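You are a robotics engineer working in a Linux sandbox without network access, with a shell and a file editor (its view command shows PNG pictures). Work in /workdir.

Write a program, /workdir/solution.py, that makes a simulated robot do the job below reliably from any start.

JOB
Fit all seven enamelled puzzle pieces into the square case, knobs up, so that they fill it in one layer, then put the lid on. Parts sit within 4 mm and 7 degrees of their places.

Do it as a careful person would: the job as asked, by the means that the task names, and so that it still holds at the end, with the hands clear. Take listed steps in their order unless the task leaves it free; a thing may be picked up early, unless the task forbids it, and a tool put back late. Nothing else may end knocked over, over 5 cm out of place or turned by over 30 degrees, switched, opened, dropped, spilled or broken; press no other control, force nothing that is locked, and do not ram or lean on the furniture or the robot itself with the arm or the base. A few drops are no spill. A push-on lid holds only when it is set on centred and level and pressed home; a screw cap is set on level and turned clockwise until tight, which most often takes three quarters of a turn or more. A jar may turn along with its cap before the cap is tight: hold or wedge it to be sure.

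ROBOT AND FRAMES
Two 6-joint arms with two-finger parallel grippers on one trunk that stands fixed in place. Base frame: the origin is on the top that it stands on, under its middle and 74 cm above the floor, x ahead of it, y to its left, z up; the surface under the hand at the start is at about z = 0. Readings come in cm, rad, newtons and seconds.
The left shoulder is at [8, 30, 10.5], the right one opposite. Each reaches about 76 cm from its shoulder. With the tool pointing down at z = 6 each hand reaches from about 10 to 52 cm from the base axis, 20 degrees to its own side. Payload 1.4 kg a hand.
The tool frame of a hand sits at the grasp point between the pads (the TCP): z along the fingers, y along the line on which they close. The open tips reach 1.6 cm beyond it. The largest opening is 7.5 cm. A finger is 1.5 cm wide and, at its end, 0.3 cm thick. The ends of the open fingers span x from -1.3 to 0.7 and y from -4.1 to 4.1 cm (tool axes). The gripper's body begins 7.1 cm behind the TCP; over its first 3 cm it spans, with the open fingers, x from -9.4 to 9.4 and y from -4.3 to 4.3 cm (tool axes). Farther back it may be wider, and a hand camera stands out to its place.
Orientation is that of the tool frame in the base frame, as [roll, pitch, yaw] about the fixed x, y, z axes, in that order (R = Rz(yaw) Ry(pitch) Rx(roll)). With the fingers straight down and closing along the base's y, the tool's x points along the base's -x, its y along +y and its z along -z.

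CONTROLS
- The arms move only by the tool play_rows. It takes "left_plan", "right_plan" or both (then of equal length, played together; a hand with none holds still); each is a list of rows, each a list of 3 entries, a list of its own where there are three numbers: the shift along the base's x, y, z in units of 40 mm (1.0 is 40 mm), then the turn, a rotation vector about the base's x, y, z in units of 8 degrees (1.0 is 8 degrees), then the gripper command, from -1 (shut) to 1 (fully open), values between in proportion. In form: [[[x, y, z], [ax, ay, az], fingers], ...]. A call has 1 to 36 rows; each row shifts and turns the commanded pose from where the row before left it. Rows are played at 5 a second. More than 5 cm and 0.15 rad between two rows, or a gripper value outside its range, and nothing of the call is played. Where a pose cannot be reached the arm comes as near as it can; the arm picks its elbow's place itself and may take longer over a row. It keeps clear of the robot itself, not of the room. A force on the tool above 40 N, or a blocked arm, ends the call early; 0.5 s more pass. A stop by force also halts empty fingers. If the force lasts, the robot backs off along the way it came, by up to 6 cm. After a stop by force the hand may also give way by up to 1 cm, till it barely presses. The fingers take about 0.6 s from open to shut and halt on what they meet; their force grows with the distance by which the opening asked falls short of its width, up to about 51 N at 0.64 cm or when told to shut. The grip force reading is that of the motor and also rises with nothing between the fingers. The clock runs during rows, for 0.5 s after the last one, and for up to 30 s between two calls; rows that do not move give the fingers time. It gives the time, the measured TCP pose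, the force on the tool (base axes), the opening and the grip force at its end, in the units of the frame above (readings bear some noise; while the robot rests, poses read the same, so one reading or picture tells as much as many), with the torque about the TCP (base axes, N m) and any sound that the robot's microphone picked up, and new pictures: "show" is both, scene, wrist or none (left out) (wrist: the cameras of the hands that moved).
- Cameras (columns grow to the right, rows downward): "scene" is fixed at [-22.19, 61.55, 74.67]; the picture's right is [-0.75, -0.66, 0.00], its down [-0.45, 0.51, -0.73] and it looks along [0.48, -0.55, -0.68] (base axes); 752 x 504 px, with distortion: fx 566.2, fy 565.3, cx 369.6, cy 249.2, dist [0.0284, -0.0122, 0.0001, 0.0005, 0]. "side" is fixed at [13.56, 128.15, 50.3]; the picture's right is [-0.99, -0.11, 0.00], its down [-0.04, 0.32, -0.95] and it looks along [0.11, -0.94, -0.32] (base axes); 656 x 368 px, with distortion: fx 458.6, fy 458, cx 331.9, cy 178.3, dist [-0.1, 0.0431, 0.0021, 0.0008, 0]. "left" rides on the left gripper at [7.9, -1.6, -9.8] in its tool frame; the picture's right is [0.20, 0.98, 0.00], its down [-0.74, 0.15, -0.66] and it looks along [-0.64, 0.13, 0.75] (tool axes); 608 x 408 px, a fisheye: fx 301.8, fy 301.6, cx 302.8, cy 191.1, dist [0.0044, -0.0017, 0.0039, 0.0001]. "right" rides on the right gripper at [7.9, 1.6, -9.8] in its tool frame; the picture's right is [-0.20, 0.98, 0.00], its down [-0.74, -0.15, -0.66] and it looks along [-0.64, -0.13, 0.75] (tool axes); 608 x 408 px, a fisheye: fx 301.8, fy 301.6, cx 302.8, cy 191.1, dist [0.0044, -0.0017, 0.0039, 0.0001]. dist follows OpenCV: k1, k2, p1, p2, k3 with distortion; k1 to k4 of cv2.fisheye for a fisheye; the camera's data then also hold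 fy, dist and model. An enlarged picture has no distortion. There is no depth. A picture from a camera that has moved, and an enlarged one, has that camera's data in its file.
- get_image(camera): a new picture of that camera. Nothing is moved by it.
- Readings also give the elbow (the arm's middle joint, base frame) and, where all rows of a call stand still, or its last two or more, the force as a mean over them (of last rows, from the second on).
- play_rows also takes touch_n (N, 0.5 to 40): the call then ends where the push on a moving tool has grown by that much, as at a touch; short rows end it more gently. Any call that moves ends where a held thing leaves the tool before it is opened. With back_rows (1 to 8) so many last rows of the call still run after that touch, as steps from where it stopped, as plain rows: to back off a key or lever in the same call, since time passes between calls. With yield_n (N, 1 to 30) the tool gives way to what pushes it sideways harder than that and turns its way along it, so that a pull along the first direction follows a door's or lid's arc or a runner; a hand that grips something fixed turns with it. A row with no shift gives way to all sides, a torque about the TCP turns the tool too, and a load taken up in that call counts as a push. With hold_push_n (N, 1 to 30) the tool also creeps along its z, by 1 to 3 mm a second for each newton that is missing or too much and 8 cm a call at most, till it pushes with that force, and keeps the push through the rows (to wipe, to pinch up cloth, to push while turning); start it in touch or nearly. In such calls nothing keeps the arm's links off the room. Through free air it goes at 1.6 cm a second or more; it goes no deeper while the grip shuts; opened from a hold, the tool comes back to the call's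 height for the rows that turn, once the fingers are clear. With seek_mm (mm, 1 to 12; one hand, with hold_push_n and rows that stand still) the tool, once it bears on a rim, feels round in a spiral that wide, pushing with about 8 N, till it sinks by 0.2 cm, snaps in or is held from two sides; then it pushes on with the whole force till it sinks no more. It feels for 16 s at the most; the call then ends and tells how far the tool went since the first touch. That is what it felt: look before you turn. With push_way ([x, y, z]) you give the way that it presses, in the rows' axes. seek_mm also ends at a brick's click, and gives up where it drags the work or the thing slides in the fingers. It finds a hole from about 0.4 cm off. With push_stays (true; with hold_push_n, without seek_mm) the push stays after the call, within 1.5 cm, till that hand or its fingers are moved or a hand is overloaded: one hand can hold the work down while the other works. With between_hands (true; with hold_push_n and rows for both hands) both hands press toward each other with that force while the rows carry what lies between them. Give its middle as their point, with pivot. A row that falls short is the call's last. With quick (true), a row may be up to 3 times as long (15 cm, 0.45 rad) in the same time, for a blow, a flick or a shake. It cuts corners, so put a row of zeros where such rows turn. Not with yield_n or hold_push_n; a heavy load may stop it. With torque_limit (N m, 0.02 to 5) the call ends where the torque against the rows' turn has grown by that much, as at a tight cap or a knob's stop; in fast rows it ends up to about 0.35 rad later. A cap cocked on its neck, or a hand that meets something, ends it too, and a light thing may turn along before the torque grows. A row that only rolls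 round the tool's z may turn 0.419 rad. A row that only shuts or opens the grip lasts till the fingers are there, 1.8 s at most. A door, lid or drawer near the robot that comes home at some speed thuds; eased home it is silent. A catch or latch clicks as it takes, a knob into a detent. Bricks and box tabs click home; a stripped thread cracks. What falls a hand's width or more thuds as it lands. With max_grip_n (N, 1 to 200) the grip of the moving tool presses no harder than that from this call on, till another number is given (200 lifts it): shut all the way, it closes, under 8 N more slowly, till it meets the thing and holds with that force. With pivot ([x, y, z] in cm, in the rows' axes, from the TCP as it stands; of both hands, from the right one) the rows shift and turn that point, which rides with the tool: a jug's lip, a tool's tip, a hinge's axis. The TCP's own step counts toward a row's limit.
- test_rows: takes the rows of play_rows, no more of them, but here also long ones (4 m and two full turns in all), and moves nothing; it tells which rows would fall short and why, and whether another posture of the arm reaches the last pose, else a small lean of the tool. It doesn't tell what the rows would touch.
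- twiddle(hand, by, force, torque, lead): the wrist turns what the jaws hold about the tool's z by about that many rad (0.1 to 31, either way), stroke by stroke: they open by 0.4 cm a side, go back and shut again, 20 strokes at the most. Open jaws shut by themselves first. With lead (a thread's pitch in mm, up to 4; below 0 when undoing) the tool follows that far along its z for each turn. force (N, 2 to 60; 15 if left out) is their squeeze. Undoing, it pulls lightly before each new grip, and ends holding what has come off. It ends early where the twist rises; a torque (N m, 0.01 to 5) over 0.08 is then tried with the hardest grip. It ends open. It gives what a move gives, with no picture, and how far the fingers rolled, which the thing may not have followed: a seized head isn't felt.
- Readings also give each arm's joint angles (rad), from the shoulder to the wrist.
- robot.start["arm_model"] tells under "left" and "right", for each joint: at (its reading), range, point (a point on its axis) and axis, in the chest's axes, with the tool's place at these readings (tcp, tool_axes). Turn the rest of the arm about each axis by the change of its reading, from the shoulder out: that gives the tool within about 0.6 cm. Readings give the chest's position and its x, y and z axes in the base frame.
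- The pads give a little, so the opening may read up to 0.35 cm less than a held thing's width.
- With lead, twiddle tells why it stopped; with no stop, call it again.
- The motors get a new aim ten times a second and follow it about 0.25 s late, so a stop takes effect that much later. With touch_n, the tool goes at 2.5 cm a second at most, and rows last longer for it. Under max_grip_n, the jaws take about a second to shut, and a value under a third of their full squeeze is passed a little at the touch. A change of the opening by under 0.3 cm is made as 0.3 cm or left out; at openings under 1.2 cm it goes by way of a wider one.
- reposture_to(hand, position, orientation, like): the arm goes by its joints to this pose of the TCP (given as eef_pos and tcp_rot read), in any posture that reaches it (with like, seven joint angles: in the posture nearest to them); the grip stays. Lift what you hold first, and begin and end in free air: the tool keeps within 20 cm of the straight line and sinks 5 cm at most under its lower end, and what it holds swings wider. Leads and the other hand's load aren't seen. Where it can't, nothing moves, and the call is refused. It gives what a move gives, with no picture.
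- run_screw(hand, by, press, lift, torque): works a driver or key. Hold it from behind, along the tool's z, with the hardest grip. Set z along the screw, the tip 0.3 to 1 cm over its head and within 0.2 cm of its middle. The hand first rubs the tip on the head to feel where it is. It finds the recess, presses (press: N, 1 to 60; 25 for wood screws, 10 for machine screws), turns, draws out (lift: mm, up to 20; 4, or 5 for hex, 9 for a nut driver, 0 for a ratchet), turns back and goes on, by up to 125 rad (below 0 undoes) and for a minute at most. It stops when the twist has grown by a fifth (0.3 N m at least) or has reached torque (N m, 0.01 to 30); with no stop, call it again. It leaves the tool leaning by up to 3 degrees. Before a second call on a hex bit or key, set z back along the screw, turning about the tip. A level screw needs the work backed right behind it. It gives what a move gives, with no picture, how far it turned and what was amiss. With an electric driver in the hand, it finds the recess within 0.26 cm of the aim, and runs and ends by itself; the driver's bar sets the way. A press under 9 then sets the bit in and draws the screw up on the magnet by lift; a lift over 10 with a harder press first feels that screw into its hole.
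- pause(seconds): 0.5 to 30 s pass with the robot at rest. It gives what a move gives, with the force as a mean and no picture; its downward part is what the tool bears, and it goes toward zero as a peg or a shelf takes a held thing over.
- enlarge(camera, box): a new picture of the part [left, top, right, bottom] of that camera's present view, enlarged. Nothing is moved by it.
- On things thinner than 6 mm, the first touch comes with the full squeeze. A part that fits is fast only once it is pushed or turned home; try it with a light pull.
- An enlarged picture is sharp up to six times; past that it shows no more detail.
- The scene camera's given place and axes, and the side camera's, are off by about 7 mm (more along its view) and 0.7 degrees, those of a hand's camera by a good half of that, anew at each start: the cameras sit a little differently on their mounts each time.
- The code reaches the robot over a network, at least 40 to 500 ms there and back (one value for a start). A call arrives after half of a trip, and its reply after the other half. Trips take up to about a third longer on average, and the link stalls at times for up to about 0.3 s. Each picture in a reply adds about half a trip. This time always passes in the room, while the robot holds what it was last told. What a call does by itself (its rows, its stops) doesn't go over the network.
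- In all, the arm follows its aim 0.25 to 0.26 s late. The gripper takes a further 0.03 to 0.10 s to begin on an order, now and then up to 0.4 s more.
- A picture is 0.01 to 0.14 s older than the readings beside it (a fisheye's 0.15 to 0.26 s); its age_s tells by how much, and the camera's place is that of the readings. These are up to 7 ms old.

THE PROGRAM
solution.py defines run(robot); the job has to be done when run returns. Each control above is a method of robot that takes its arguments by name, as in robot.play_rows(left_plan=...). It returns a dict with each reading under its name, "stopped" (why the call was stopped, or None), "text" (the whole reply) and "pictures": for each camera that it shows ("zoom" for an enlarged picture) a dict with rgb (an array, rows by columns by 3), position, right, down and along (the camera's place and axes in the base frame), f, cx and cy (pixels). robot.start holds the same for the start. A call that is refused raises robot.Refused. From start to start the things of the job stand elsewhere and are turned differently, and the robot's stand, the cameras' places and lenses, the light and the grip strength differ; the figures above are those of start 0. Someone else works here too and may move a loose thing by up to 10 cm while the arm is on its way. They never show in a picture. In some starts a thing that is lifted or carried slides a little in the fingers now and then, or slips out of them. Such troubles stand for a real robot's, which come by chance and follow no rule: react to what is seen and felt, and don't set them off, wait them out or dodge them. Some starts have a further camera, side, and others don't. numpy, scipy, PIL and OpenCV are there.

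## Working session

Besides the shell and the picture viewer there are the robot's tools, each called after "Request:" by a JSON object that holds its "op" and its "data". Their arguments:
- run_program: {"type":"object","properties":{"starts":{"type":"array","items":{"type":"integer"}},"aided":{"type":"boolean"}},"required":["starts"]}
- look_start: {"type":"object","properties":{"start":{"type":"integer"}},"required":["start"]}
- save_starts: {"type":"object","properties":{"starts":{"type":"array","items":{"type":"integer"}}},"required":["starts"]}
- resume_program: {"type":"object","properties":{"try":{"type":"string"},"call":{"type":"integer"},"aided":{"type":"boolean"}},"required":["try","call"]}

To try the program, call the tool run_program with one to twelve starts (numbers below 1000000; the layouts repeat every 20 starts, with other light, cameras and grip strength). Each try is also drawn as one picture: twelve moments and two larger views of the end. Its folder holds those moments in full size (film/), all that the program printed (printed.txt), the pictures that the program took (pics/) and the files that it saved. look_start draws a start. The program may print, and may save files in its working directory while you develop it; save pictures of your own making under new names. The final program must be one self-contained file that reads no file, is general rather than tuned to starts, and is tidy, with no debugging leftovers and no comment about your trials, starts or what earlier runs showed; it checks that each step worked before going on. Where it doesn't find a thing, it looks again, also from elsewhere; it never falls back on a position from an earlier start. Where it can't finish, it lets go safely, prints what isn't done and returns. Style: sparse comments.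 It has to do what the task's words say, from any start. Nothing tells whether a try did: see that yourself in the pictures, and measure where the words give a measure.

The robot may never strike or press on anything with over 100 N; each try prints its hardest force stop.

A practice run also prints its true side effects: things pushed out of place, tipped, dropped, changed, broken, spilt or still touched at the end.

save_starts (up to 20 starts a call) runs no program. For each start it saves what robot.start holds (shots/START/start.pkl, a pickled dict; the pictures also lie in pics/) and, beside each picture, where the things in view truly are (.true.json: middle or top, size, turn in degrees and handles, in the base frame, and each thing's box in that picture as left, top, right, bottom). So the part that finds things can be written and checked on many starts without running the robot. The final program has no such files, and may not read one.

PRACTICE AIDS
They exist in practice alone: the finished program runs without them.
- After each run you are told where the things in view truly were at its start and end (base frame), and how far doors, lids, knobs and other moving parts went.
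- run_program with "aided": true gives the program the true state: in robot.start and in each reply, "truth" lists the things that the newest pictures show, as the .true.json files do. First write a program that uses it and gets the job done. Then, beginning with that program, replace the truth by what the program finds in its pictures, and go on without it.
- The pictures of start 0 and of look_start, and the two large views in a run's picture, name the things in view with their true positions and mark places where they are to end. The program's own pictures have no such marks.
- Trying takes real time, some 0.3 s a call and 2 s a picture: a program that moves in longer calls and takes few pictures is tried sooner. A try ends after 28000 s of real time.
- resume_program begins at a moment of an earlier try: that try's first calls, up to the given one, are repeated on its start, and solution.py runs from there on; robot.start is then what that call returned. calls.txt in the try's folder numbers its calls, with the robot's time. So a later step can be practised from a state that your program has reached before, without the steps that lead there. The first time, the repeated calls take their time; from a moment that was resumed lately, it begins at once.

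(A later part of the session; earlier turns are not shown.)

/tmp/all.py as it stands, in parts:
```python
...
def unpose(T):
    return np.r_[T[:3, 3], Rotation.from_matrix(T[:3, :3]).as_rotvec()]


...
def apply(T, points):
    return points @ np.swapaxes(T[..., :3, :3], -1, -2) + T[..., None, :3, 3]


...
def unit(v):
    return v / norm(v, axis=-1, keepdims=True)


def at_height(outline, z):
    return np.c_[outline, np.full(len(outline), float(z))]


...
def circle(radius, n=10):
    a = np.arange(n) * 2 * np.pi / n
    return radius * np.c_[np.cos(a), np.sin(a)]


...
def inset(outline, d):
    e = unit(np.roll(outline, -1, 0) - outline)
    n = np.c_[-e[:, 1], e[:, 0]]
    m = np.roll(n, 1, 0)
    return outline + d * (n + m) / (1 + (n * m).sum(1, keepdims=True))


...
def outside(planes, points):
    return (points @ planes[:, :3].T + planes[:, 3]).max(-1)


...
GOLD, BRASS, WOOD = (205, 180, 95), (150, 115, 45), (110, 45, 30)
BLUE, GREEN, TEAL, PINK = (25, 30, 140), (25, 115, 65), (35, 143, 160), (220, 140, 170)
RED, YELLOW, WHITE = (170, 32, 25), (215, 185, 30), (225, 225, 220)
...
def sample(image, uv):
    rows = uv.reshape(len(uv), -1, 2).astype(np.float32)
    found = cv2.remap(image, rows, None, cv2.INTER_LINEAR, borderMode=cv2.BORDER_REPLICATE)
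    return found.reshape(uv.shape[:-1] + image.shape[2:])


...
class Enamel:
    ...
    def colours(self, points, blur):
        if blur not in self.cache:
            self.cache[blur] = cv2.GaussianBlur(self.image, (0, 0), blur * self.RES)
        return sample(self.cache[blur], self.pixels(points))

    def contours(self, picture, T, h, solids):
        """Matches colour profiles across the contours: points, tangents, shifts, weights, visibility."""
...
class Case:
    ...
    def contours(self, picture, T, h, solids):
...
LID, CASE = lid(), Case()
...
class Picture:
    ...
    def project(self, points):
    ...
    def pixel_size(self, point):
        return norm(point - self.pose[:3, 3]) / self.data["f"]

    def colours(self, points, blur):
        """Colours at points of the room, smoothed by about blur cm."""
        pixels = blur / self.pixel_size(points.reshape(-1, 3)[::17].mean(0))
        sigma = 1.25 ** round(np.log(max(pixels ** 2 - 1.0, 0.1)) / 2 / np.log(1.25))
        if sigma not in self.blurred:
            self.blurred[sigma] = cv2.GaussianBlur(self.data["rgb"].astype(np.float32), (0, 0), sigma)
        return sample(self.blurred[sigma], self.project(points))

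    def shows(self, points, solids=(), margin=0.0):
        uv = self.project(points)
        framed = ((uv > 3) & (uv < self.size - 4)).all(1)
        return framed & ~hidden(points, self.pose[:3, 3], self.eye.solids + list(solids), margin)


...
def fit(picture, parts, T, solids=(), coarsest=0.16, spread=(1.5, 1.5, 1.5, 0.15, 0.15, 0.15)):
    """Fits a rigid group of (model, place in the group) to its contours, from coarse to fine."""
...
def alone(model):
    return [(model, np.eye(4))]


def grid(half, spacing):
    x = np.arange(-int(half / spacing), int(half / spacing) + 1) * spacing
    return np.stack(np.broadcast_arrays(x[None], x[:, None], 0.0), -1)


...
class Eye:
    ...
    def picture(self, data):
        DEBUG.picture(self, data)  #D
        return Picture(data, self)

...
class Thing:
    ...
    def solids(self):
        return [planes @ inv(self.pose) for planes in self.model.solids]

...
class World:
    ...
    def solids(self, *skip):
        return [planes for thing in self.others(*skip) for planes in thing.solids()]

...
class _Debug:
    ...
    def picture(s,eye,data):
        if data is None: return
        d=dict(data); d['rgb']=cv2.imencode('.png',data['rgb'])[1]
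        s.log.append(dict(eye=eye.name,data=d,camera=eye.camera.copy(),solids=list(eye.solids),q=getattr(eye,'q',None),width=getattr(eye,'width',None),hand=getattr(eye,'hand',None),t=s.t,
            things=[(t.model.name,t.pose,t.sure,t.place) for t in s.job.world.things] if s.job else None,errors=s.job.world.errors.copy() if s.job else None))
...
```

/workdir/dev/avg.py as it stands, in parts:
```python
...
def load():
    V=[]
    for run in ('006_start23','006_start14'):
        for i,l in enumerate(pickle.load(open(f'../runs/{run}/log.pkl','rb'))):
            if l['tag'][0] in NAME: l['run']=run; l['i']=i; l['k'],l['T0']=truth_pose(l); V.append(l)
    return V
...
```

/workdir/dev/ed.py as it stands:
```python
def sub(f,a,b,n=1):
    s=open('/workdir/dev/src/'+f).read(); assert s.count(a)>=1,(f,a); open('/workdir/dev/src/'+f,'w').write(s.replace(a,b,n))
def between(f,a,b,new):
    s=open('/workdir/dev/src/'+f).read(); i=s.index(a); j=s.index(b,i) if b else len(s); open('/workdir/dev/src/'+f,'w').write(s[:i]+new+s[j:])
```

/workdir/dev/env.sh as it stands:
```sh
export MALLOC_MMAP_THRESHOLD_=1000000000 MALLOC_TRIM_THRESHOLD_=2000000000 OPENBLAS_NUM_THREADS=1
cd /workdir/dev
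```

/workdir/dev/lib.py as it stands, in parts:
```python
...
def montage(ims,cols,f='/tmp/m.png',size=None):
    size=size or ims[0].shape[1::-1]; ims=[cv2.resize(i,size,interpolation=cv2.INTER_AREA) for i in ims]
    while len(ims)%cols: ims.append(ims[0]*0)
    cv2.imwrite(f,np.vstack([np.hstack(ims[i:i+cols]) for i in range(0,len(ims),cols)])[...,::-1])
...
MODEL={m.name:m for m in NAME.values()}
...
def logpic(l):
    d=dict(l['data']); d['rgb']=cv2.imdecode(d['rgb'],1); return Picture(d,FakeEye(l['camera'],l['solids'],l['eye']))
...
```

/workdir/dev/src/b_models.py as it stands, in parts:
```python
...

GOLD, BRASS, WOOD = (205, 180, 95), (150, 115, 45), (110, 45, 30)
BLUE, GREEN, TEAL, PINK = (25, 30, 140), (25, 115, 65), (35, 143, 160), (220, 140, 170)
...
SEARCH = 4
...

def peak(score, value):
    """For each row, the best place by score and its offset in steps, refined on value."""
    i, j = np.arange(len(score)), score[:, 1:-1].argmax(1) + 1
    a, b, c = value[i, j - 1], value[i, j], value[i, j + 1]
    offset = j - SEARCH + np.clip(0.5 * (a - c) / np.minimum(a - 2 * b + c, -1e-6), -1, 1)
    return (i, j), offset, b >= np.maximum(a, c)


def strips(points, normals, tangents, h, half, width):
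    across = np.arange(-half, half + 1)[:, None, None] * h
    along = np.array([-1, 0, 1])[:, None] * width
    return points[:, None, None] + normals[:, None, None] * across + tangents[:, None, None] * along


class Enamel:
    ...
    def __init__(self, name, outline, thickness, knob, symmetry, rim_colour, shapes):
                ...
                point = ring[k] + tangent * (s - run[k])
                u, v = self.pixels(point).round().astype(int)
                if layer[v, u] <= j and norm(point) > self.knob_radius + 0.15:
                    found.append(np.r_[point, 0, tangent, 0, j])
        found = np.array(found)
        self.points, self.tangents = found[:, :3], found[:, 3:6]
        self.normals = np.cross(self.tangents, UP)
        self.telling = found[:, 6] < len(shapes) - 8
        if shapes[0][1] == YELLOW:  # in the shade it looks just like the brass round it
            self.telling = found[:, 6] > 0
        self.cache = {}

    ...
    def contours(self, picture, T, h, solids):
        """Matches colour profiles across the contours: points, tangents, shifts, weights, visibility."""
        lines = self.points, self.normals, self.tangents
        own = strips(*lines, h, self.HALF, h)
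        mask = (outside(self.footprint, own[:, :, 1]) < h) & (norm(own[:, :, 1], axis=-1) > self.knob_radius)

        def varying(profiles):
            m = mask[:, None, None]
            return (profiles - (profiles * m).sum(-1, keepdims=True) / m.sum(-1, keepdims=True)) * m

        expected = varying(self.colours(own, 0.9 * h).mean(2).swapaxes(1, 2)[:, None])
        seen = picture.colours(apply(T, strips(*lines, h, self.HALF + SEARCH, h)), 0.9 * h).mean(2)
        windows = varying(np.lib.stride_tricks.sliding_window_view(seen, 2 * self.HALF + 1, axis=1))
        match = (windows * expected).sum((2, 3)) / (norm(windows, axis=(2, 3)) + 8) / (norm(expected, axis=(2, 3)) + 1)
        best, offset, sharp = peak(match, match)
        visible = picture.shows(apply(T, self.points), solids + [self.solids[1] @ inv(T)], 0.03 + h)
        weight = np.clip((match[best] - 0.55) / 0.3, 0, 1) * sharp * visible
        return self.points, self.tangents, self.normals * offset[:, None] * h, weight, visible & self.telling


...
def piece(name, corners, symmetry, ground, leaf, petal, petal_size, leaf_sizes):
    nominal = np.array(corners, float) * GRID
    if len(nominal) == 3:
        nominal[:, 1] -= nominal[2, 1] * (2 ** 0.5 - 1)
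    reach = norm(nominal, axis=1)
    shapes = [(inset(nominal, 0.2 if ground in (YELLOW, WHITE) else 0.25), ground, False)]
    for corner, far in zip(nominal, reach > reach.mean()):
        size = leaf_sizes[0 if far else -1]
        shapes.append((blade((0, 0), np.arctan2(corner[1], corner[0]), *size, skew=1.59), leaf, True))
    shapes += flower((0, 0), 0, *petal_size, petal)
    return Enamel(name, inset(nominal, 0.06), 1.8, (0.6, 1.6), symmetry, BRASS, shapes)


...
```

View /tmp/m.png

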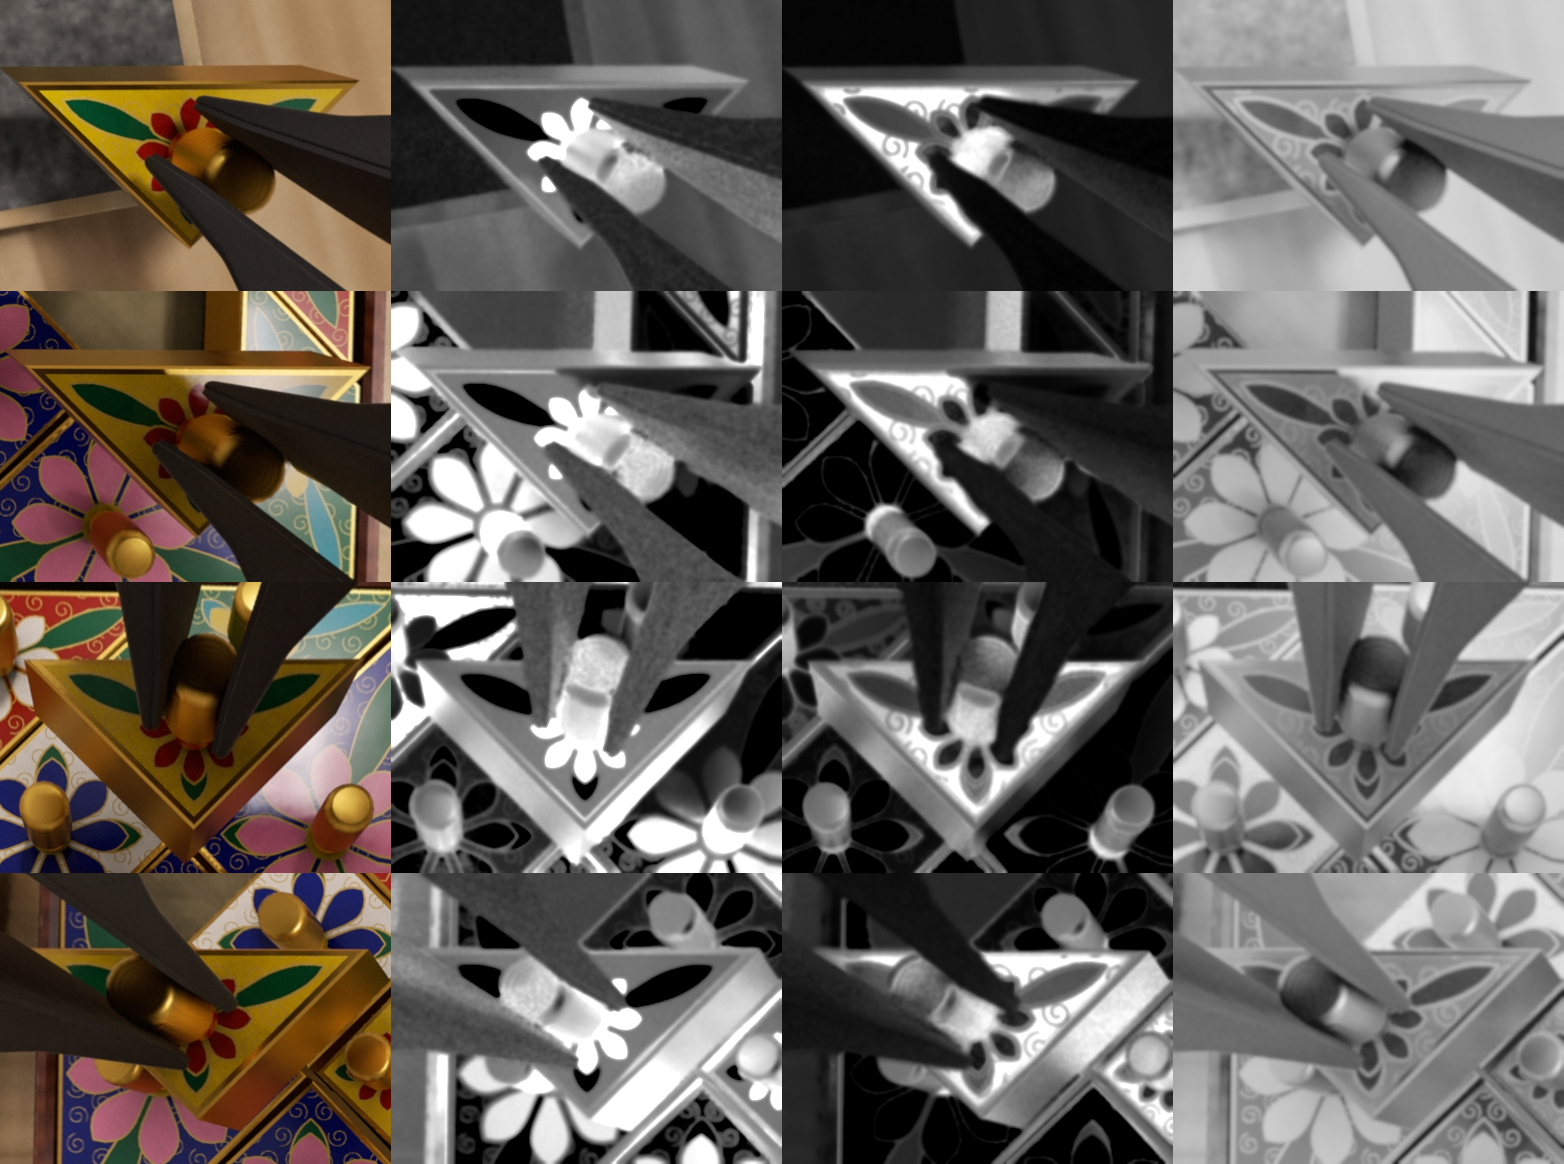

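View /tmp/m2.png

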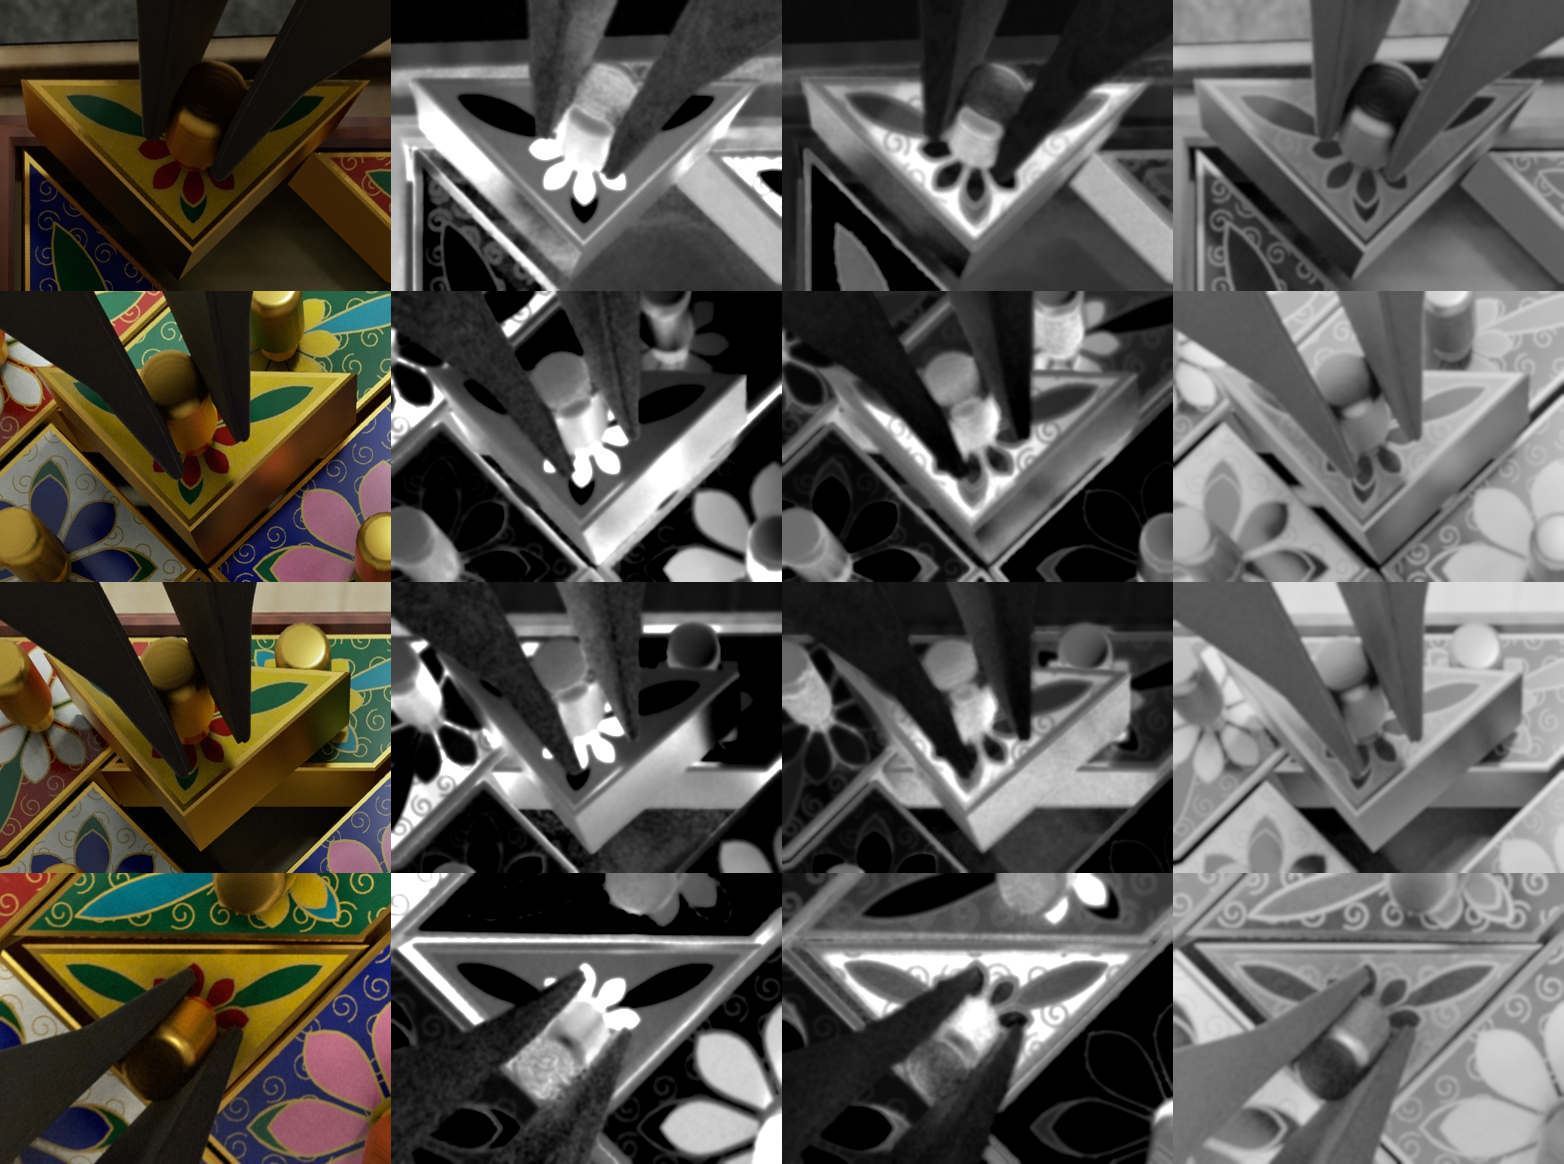

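```bash
cd /workdir/dev; . ./env.sh; cat > mkbench.py <<'E'
from lib import *
import re
out=[]
for run in sys.argv[2:]:
  for d in sorted(glob.glob(f'/workdir/runs/{run}*')):
    L=pickle.load(open(d+'/log.pkl','rb')); name=d.split('/')[-1]; seq=0; seen=set()
    for line in open(d+'/notes.txt'):
        w=line.split()
        if len(w)<4 or not w[1].startswith('p'): continue
        i=int(w[1][1:]); l=L[i]; th=[(MODEL[n],T,s,pl) for n,T,s,pl in l['things']]
        def others(k): return [(th[j][0].name,th[j][1]) for j in range(9) if j!=k and th[j][2]]
        if w[2]=='gripped': seq+=1
        if w[2]=='hold':
            k=min((j for j in range(9) if th[j][1] is not None and j),key=lambda j:norm((th[j][1]-l['hand'])[:3,3]))
            out.append(dict(kind='hold',run=name,i=i,seq=seq,model=th[k][0].name,T=th[k][1],others=[],l=l))
        if w[2]=='track' and w[3]!='case' and 'dist' not in l['data'] or w[2]=='track' and w[3]!='case' and l['data'].get('model')!='fisheye':
            p=logpic(l); ks=[j for j in range(1,9) if th[j][1] is not None and th[j][0].name.startswith(w[3])]
            k=min(ks,key=lambda j:norm(p.project(th[j][1][:3,3])-p.size/2))
            out.append(dict(kind='loose',run=name,i=i,seq=seq,model=th[k][0].name,T=th[k][1],others=others(k),l=l))
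        if w[2]=='seated' and i not in seen and i+1<len(L):
            seen.add(i); p=logpic(l); parts=alone(CASE)+[(m,pl) for m,T,s,pl in th if pl is not None]
            C=fit(p,parts,th[0][1]).pose
            th=[(m,C if m is CASE else C@pl if pl is not None else T,s,pl) for m,T,s,pl in th]
            for k in range(2,9):
                if th[k][3] is not None: out.append(dict(kind='seated',run=name,i=i,seq=seq,model=th[k][0].name,T=th[k][1],others=others(k),l=l))
pickle.dump(out,open(sys.argv[1],'wb')); import collections; print(collections.Counter((c['kind'],c['model']) for c in out))
E
python mkbench.py /tmp/b1.pkl 021 014; ls -la /tmp/b1.pkl
cat > bench.py <<'E'
from lib import *
import collections
def cases(f='/tmp/b1.pkl'):
    for c in pickle.load(open(f,'rb')):
        c['m']=MODEL[c['model']]; c['solids']=[s@inv(T) for n,T in c['others'] for s in MODEL[n].solids]; yield c
def evaluate(C,fitter=None):
    R=collections.defaultdict(list); last=None
    for c in C:
        if c['kind']=='seated' and c['run']=='021_start201' and c['i']>126: continue
        p=logpic(c['l']); f=fit(p,alone(c['m']),c['T'],c['solids'])
        if c['kind']=='hold':
            h=inv(p.pose)@f.pose; key=c['run'],c['seq']
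            d=unpose(inv(last[1])@h) if last and last[0]==key and f.good else np.full(6,np.nan)
            if f.good: last=key,h
        else: d=unpose(inv(c['T'])@f.pose) if f.good else np.full(6,np.nan)
        R[c['kind'],c['model']].append([f.good,f.quality,d[2],norm(d[:3]),norm(d[3:5])*57])
    for k in sorted(R):
        a=np.array(R[k],float); print('%-7s %-16s n%3d good %.2f q %.2f dz %5.2f'%(*k,len(a),a[:,0].mean(),np.median(a[:,1]),np.nanmedian(a[:,2])),'shift',np.nanpercentile(a[:,3],[50,90]),'tilt',np.nanpercentile(a[:,4],[50,90]))
if __name__=='__main__': evaluate(cases())
E
time python bench.py
```

```text
Counter({('seated', 'large triangle'): 109, ('hold', 'small triangle'): 87, ('seated', 'small triangle'): 66, ('hold', 'square'): 49, ('seated', 'medium triangle'): 47, ('hold', 'large triangle'): 42, ('seated', 'slanted piece'): 42, ('hold', 'lid'): 33, ('loose', 'small triangle'): 30, ('seated', 'square'): 28, ('loose', 'large triangle'): 25, ('hold', 'medium triangle'): 25, ('hold', 'slanted piece'): 21, ('loose', 'square'): 14, ('loose', 'medium triangle'): 12, ('loose', 'slanted piece'): 11})
-rw-r--r-- 1 agent agent 210254109 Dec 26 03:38 /tmp/b1.pkl
hold    large triangle   n 42 good 0.98 q 0.86 dz -0.00 shift [0.02 0.05] tilt [0.25 0.76]
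hold    lid              n 33 good 1.00 q 0.99 dz -0.00 shift [0.   0.02] tilt [0.02 1.66]
hold    medium triangle  n 25 good 0.84 q 0.57 dz -0.00 shift [0.01 0.05] tilt [0.18 0.49]
hold    slanted piece    n 21 good 0.71 q 0.73 dz -0.01 shift [0.02 0.1 ] tilt [0.58 1.31]
hold    small triangle   n 87 good 0.92 q 0.97 dz  0.01 shift [0.03 0.18] tilt [0.35 1.59]
hold    square           n 49 good 1.00 q 0.74 dz  0.01 shift [0.02 0.09] tilt [0.24 1.12]
loose   large triangle   n 25 good 0.84 q 0.84 dz  0.01 shift [0.13 0.81] tilt [0.46 1.04]
loose   medium triangle  n 12 good 1.00 q 0.58 dz  0.09 shift [0.18 0.54] tilt [0.36 0.66]
loose   slanted piece    n 11 good 0.91 q 0.76 dz  0.05 shift [0.17 0.49] tilt [1.4  2.54]
loose   small triangle   n 30 good 0.87 q 0.99 dz -0.09 shift [0.28 0.8 ] tilt [1.23 3.08]
loose   square           n 14 good 1.00 q 0.85 dz -0.03 shift [0.24 0.59] tilt [1.12 2.45]
seated  large triangle   n109 good 0.97 q 0.92 dz -0.05 shift [0.08 0.26] tilt [0.75 1.48]
seated  medium triangle  n 47 good 0.40 q 0.48 dz -0.20 shift [0.23 0.35] tilt [0.86 1.63]
seated  slanted piece    n 42 good 0.76 q 0.65 dz -0.14 shift [0.18 0.36] tilt [1.48 2.28]
seated  small triangle   n 66 good 0.92 q 0.93 dz  0.28 shift [0.31 1.43] tilt [0.88 3.19]
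seated  square           n 28 good 1.00 q 0.99 dz  0.03 shift [0.18 0.32] tilt [0.65 2.52]
real	1m1.797s
user	1m0.470s
sys	0m1.359s
```

```bash
cd /workdir/dev; . ./env.sh; cat > t_col.py <<'E'
from bench import *
P=collections.defaultdict(list); Q=collections.defaultdict(list)
for c in cases():
    if c['kind']=='seated': continue
    p=logpic(c['l']); m=c['m']; f=fit(p,alone(m),c['T'],c['solids'])
    if not f.good or f.quality<.55: continue
    rgb=np.float32(p.data['rgb']); n=len(m.points); sol=c['solids']+[m.solids[1]@inv(f.pose)]
    if m is not LID:
        O=m.outline; e=np.roll(O,-1,0)-O; t=unit(e); nn=np.c_[-t[:,1],t[:,0]]
        for a,ee,nv in zip(O,e,nn):
            base=at_height(a+np.linspace(.25,.75,15)[:,None]*ee,0); ok=p.shows(apply(f.pose,base),sol,.3)
            if ok.sum()<5: continue
            pts=base[ok][:,None]+np.arange(-.03,.33,.025)[:,None]*np.r_[nv,0]
            P[m.name].append(np.median(sample(rgb,p.project(apply(f.pose,pts))),0))
    g=grid(m.radius,.1).reshape(-1,3); g=g[(outside(m.footprint,g)<-.05)&(norm(g,axis=1)>m.knob_radius+.1)]; g=g[p.shows(apply(f.pose,g),sol,.2)]
    e=m.colours(g[None],.02)[0].round(); s=sample(rgb,p.project(apply(f.pose,g))[None])[0]
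    for nm in 'GOLD BRASS WOOD BLUE GREEN TEAL PINK RED YELLOW WHITE'.split():
        k=norm(e-globals()[nm],axis=1)<6
        if k.sum()>5: Q[m.name,nm].append(np.median(s[k],0))
np.set_printoptions(precision=2,linewidth=200)
for k,v in Q.items(): print(k,len(v),np.median(v,0),np.percentile(v,15,0),np.percentile(v,85,0))
for k,v in P.items():
    lg=np.log(np.array(v)+8); print(k,len(v))
    for nm,x in (('L',lg.mean(-1)),('R-G',lg[...,0]-lg[...,1]),('G-B',lg[...,1]-lg[...,2])):
        x=x-x[:,-3:].mean(1,keepdims=True); print('  ',nm.ljust(3),np.median(x,0),'\n     sd',(np.percentile(x,84,0)-np.percentile(x,16,0))/2)
E
python t_col.py
```

```text
('large triangle', 'BRASS') 62 [162.62 132.75  71.59] [115.22  88.76  46.27] [202.98 164.23  99.41]
('large triangle', 'BLUE') 62 [ 36.95  37.64 118.75] [26.41 31.05 76.02] [ 57.49  59.93 144.51]
('large triangle', 'GREEN') 62 [25.94 99.38 60.53] [11.31 62.53 38.43] [ 53.05 115.94  78.2 ]
('large triangle', 'PINK') 62 [205.47 129.02 153.4 ] [130.35  66.59  84.9 ] [228.09 153.77 183.92]
('medium triangle', 'BRASS') 28 [131.47  82.    27.68] [124.48  78.2   24.58] [163.04 113.78  45.71]
('medium triangle', 'GREEN') 28 [ 8.53 68.16 40.06] [ 6.15 50.2  30.53] [21.1  97.07 55.86]
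('medium triangle', 'RED') 28 [166.49  26.6   12.45] [135.04  23.96   9.29] [183.16  38.19  21.17]
('medium triangle', 'WHITE') 28 [218.16 217.72 214.61] [184.09 182.54 172.6 ] [234.2  233.74 230.62]
('slanted piece', 'BRASS') 25 [127.4  103.13  43.59] [99.91 78.21 28.43] [155.78 136.61  64.82]
('slanted piece', 'GREEN') 25 [25.92 70.54 40.34] [15.68 55.5  26.36] [34.23 97.75 56.41]
('slanted piece', 'TEAL') 25 [ 24.18 117.15 124.96] [ 6.5  87.26 91.93] [ 36.34 147.03 164.49]
('slanted piece', 'YELLOW') 25 [157.44 131.52   5.78] [114.14  87.75   3.36] [200.55 177.18  11.04]
('small triangle', 'BRASS') 104 [68.83 45.52  5.18] [41.68 22.8   2.14] [100.4   70.93  17.21]
('small triangle', 'GREEN') 105 [ 4.96 44.69 22.9 ] [ 2.01 28.91  9.87] [15.2  80.96 42.03]
('small triangle', 'RED') 102 [71.27  5.55  1.83] [58.57  3.96  0.94] [135.83  11.34   3.22]
('small triangle', 'YELLOW') 105 [149.41 116.79   5.08] [102.66  73.84   2.93] [200.03 167.34  10.35]
('square', 'BRASS') 63 [99.17 72.19 19.36] [64.87 40.76  8.58] [151.38 115.5   43.54]
('square', 'BLUE') 63 [ 4.75  6.52 58.84] [ 2.71  3.64 39.24] [15.94 21.94 90.89]
('square', 'GREEN') 63 [41.25 89.5  57.82] [ 4.71 38.54 16.98] [120.07 126.85 114.74]
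('square', 'WHITE') 63 [151.09 143.4  132.7 ] [127.53 115.05 103.52] [196.41 192.01 174.98]
('lid', 'GOLD') 33 [148.65 143.3   95.51] [137.52 124.97  82.18] [156.7  154.29 101.81]
('lid', 'WOOD') 33 [88.71 49.53 35.85] [81.1  47.03 33.54] [93.71 51.84 38.01]
('lid', 'BLUE') 33 [22.03 24.91 72.81] [11.67 13.36 49.4 ] [33.17 33.77 80.21]
('lid', 'TEAL') 33 [38.8  98.74 99.02] [33.35 92.1  87.75] [ 45.34 107.13 107.88]
('lid', 'PINK') 33 [181.69 107.4  121.09] [170.61  98.76 106.6 ] [189.11 117.65 129.8 ]
('lid', 'RED') 33 [81.12  6.34  2.15] [53.49  3.    0.96] [92.56 10.69  3.77]
('lid', 'YELLOW') 33 [181.49 147.16  31.84] [170.5  136.13  23.13] [190.1  158.93  36.82]
('lid', 'WHITE') 33 [170.01 156.42 141.71] [112.34 106.91  93.31] [186.52 174.56 154.51]
large triangle 159
   L   [ 0.3   0.43  0.43  0.51  0.54  0.56  0.62  0.58  0.36  0.09 -0.02 -0.04 -0.01 -0.    0.02] 
     sd [0.49 0.56 0.45 0.31 0.23 0.3  0.29 0.22 0.19 0.17 0.13 0.09 0.05 0.03 0.05]
   R-G [ 0.28  0.27  0.28  0.29  0.29  0.3   0.28  0.26  0.25  0.22  0.13  0.05  0.01 -0.   -0.01] 
     sd [0.19 0.18 0.17 0.16 0.15 0.15 0.15 0.14 0.13 0.12 0.11 0.07 0.05 0.04 0.05]
   G-B [ 1.51  1.55  1.61  1.66  1.7   1.58  1.35  1.09  0.76  0.39  0.07  0.    0.   -0.    0.  ] 
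     sd [0.51 0.46 0.48 0.42 0.47 0.47 0.4  0.31 0.23 0.25 0.19 0.12 0.06 0.04 0.08]
medium triangle 63
   L   [ 0.51  0.72  0.7   0.59  0.46  0.41  0.42  0.39  0.15  0.   -0.   -0.01 -0.01 -0.01  0.01] 
     sd [0.35 0.29 0.26 0.16 0.2  0.18 0.2  0.15 0.09 0.07 0.04 0.06 0.04 0.02 0.03]
   R-G [-1.26 -1.25 -1.23 -1.29 -1.29 -1.29 -1.21 -0.92 -0.49 -0.1   0.02  0.01  0.03 -0.   -0.02] 
     sd [0.27 0.25 0.25 0.24 0.23 0.24 0.22 0.17 0.16 0.17 0.1  0.08 0.05 0.03 0.05]
   G-B [ 0.24  0.21  0.33  0.38  0.53  0.5   0.44  0.33  0.36  0.12  0.    0.01 -0.02 -0.    0.01] 
     sd [0.32 0.29 0.28 0.22 0.14 0.13 0.09 0.11 0.18 0.11 0.12 0.08 0.05 0.05 0.07]
slanted piece 83
   L   [ 0.45  0.51  0.43  0.62  0.66  0.59  0.56  0.55  0.25  0.03 -0.01 -0.01 -0.    0.    0.  ] 
     sd [0.4  0.44 0.4  0.29 0.23 0.23 0.25 0.19 0.16 0.12 0.07 0.05 0.03 0.02 0.03]
   R-G [ 1.16  1.14  1.16  1.15  1.16  1.15  1.07  0.99  0.72  0.35  0.08 -0.01 -0.03 -0.    0.02] 
     sd [0.37 0.34 0.37 0.43 0.45 0.46 0.46 0.42 0.35 0.29 0.15 0.1  0.07 0.03 0.06]
   G-B [ 0.29  0.19  0.26  0.29  0.35  0.41  0.35  0.24  0.19  0.09  0.03 -0.01 -0.01 -0.    0.01] 
     sd [0.43 0.39 0.34 0.2  0.17 0.17 0.14 0.09 0.08 0.08 0.05 0.04 0.03 0.03 0.03]
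small triangle 211
   L   [ 0.06  0.24  0.16 -0.31 -0.43 -0.42 -0.48 -0.09  0.12  0.03 -0.01 -0.01 -0.    0.   -0.  ] 
     sd [0.5  0.5  0.47 0.54 0.34 0.3  0.34 0.31 0.14 0.08 0.05 0.05 0.02 0.02 0.02]
   R-G [ 0.1   0.07  0.09  0.13  0.15  0.14  0.12  0.04 -0.01 -0.   -0.   -0.   -0.    0.   -0.  ] 
     sd [0.15 0.11 0.07 0.09 0.05 0.05 0.06 0.05 0.02 0.01 0.01 0.01 0.01 0.   0.01]
   G-B [-1.23 -1.25 -1.17 -0.94 -0.86 -0.86 -0.53 -0.47 -0.4  -0.04  0.04  0.04  0.03 -0.01 -0.01] 
     sd [0.57 0.42 0.36 0.3  0.4  0.36 0.33 0.28 0.29 0.22 0.17 0.12 0.07 0.05 0.06]
square 180
   L   [-0.7  -0.59 -0.58 -0.75 -0.99 -0.92 -0.69 -0.24  0.    0.02  0.01  0.01  0.   -0.   -0.  ] 
     sd [0.53 0.42 0.33 0.4  0.62 0.68 0.62 0.41 0.07 0.03 0.02 0.02 0.01 0.01 0.01]
   R-G [ 0.26  0.24  0.25  0.26  0.27  0.25  0.21  0.09  0.01 -0.   -0.   -0.   -0.   -0.    0.  ] 
     sd [0.15 0.1  0.07 0.08 0.1  0.12 0.15 0.09 0.03 0.01 0.01 0.01 0.   0.   0.01]
   G-B [ 0.62  0.71  0.8   0.86  0.94  0.84  0.67  0.25  0.05  0.01  0.    0.   -0.   -0.    0.  ] 
     sd [0.44 0.36 0.32 0.37 0.34 0.23 0.32 0.27 0.14 0.04 0.02 0.01 0.01 0.01 0.01]
```

```bash
cd /workdir/dev; . ./env.sh; python - <<'E'
from ed import *
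between('b_models.py','GOLD, BRASS, WOOD =','GRID =','''GOLD, BRASS, WOOD = (205, 175, 80), (165, 130, 48), (110, 45, 30)
BLUE, GREEN, TEAL, PINK = (16, 20, 120), (14, 100, 55), (20, 135, 150), (215, 128, 158)
RED, YELLOW, WHITE = (165, 24, 12), (205, 170, 9), (220, 217, 208)
''')
sub('b_models.py','inset(nominal, 0.2 if ground in (YELLOW, WHITE) else 0.25)','inset(nominal, 0.23)')
sub('b_models.py','''        if shapes[0][1] == YELLOW:  # in the shade it looks just like the brass round it
            self.telling = found[:, 6] > 0
''','')
sub('b_models.py','def peak(score','''PAR = dict(off=15, a=0.7, reg=0.1)


def tones(rgb):
    """Log colours with little of their brightness, so that shade matters little."""
    log = np.log(rgb + PAR["off"])
    return log - PAR["a"] * log.mean(-1, keepdims=True)


def peak(score''')
sub('b_models.py','varying(self.colours(own, 0.9 * h).mean(2).swapaxes','varying(tones(self.colours(own, 0.9 * h).mean(2)).swapaxes')
sub('b_models.py','seen = picture.colours(apply(T, strips(*lines, h, self.HALF + SEARCH, h)), 0.9 * h).mean(2)','seen = tones(picture.colours(apply(T, strips(*lines, h, self.HALF + SEARCH, h)), 0.9 * h).mean(2))')
sub('b_models.py','(norm(windows, axis=(2, 3)) + 8) / (norm(expected, axis=(2, 3)) + 1)','(norm(windows, axis=(2, 3)) + PAR["reg"]) / (norm(expected, axis=(2, 3)) + 0.01)')
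E
cat > t_scan.py <<'E'
from bench import *
C=[c for i,c in enumerate(cases()) if c['model']!='large triangle' and c['model']!='lid' or i%3==0]
for a in sys.argv[1:]:
    PAR.update(zip(('off','a','reg'),map(float,a.split(',')))); print(PAR); evaluate(C)
E
(python t_scan.py 15,.7,.1 > /tmp/o1 &  python t_scan.py 15,.9,.06 > /tmp/o2; wait); cat /tmp/o1 /tmp/o2
```

```text
{'off': 15.0, 'a': 0.7, 'reg': 0.1}
hold    large triangle   n 13 good 1.00 q 0.95 dz -0.00 shift [0.   0.02] tilt [0.29 0.42]
hold    lid              n 11 good 1.00 q 0.75 dz -0.00 shift [0.02 0.1 ] tilt [1.14 1.8 ]
hold    medium triangle  n 25 good 1.00 q 0.71 dz -0.00 shift [0.01 0.1 ] tilt [0.2  0.81]
hold    slanted piece    n 21 good 0.90 q 0.83 dz -0.01 shift [0.02 0.07] tilt [0.7  1.15]
hold    small triangle   n 87 good 0.99 q 0.79 dz -0.01 shift [0.03 0.16] tilt [0.3  1.58]
hold    square           n 49 good 0.98 q 0.85 dz  0.01 shift [0.03 0.09] tilt [0.26 1.16]
loose   large triangle   n 11 good 0.91 q 0.94 dz  0.01 shift [0.36 1.09] tilt [0.78 1.15]
loose   medium triangle  n 12 good 1.00 q 0.68 dz  0.08 shift [0.18 0.54] tilt [0.35 0.65]
loose   slanted piece    n 11 good 0.82 q 0.80 dz -0.01 shift [0.15 0.34] tilt [1.5  2.62]
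loose   small triangle   n 30 good 0.87 q 0.71 dz  0.31 shift [0.46 1.06] tilt [1.25 3.4 ]
loose   square           n 14 good 1.00 q 0.83 dz -0.05 shift [0.25 0.57] tilt [0.85 2.46]
seated  large triangle   n 36 good 0.97 q 0.96 dz  0.02 shift [0.08 0.24] tilt [0.84 1.79]
seated  medium triangle  n 47 good 0.70 q 0.62 dz -0.18 shift [0.21 0.36] tilt [0.72 1.79]
seated  slanted piece    n 42 good 0.81 q 0.82 dz -0.08 shift [0.14 0.41] tilt [1.28 2.01]
seated  small triangle   n 66 good 0.26 q 0.45 dz  0.03 shift [0.15 0.35] tilt [0.54 1.39]
seated  square           n 28 good 1.00 q 0.92 dz  0.17 shift [0.21 0.34] tilt [0.81 1.94]
{'off': 15.0, 'a': 0.9, 'reg': 0.06}
hold    large triangle   n 13 good 1.00 q 0.96 dz -0.00 shift [0.   0.03] tilt [0.25 0.52]
hold    lid              n 11 good 1.00 q 0.77 dz -0.00 shift [0.02 0.1 ] tilt [1.19 1.86]
hold    medium triangle  n 25 good 1.00 q 0.79 dz -0.01 shift [0.02 0.09] tilt [0.22 0.77]
hold    slanted piece    n 21 good 0.81 q 0.90 dz  0.01 shift [0.04 0.07] tilt [0.5  1.23]
hold    small triangle   n 87 good 0.99 q 0.86 dz -0.00 shift [0.04 0.13] tilt [0.31 1.45]
hold    square           n 49 good 1.00 q 0.88 dz  0.01 shift [0.04 0.09] tilt [0.38 1.45]
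loose   large triangle   n 11 good 0.82 q 0.94 dz  0.04 shift [0.12 0.85] tilt [0.73 1.25]
loose   medium triangle  n 12 good 1.00 q 0.73 dz  0.09 shift [0.21 0.56] tilt [0.34 0.8 ]
loose   slanted piece    n 11 good 0.82 q 0.86 dz  0.03 shift [0.15 0.35] tilt [1.38 2.66]
loose   small triangle   n 30 good 0.83 q 0.79 dz  0.34 shift [0.45 1.07] tilt [1.35 3.5 ]
loose   square           n 14 good 1.00 q 0.96 dz -0.01 shift [0.25 0.59] tilt [0.75 2.99]
seated  large triangle   n 36 good 0.97 q 0.98 dz  0.09 shift [0.11 0.19] tilt [0.76 1.76]
seated  medium triangle  n 47 good 0.89 q 0.80 dz -0.13 shift [0.17 0.39] tilt [0.7  2.12]
seated  slanted piece    n 42 good 0.90 q 0.91 dz  0.02 shift [0.14 0.42] tilt [1.33 1.82]
seated  small triangle   n 66 good 0.73 q 0.59 dz  0.13 shift [0.21 0.59] tilt [0.94 1.59]
seated  square           n 28 good 1.00 q 0.90 dz  0.15 shift [0.2  0.34] tilt [0.8  1.74]
```

```bash
cd /workdir/dev; . ./env.sh; cat >> bench.py <<'E'
def view(c,f,h=None,size=400):
    p=logpic(c['l']); m=c['m']; T=f.pose; sp=2*(m.radius+.3)/size
    g=grid(m.radius+.3,sp); im=sample(p.data['rgb'],p.project(apply(T,g.reshape(-1,3))).reshape(len(g),-1,2)).copy()
    h=h or (0.04 if .8*p.pixel_size(T[:3,3])<=.04 else .08 if .8*p.pixel_size(T[:3,3])<=.08 else .16)
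    pts,tan,sh,w,vis=m.contours(p,T,h,c['solids']); vis=p.shows(apply(T,pts),c['solids']+[m.solids[1]@inv(T)],.03+h)
    for q,s,ww,v in zip(pts,sh,w,vis):
        cv2.circle(im,tuple(((q[:2]-g[0,0,:2])/sp).round().astype(int)),2,((0,255,0) if norm(s)<h else (0,255,255)) if ww>.3 else (255,0,255) if v else (90,90,90),-1)
    cv2.putText(im,'%s %d q%.2f %s h%.2f'%(c['run'][-3:],c['i'],f.quality,f.good,h),(4,16),0,.55,(255,255,0),2); return cv2.resize(im,(size,size))
E
cat > t_v.py <<'E'
from bench import *
PAR.update(off=15,a=.9,reg=.06); ims=[]; n=collections.Counter()
for j,c in enumerate(cases()):
    k=c['kind'],c['model']; lim={('seated','small triangle'):5,('hold','lid'):1,('hold','slanted piece'):2,('seated','medium triangle'):2,('loose','small triangle'):2}.get(k,0)
    if n[k]>=lim or (k[0]=='seated' and j%3): continue
    f=fit(logpic(c['l']),alone(c['m']),c['T'],c['solids'])
    if not f.good or c['m'] is LID: ims.append(view(c,f)); n[k]+=1
montage(ims,4)
E
python t_v.py
```

```text
(no output)
```

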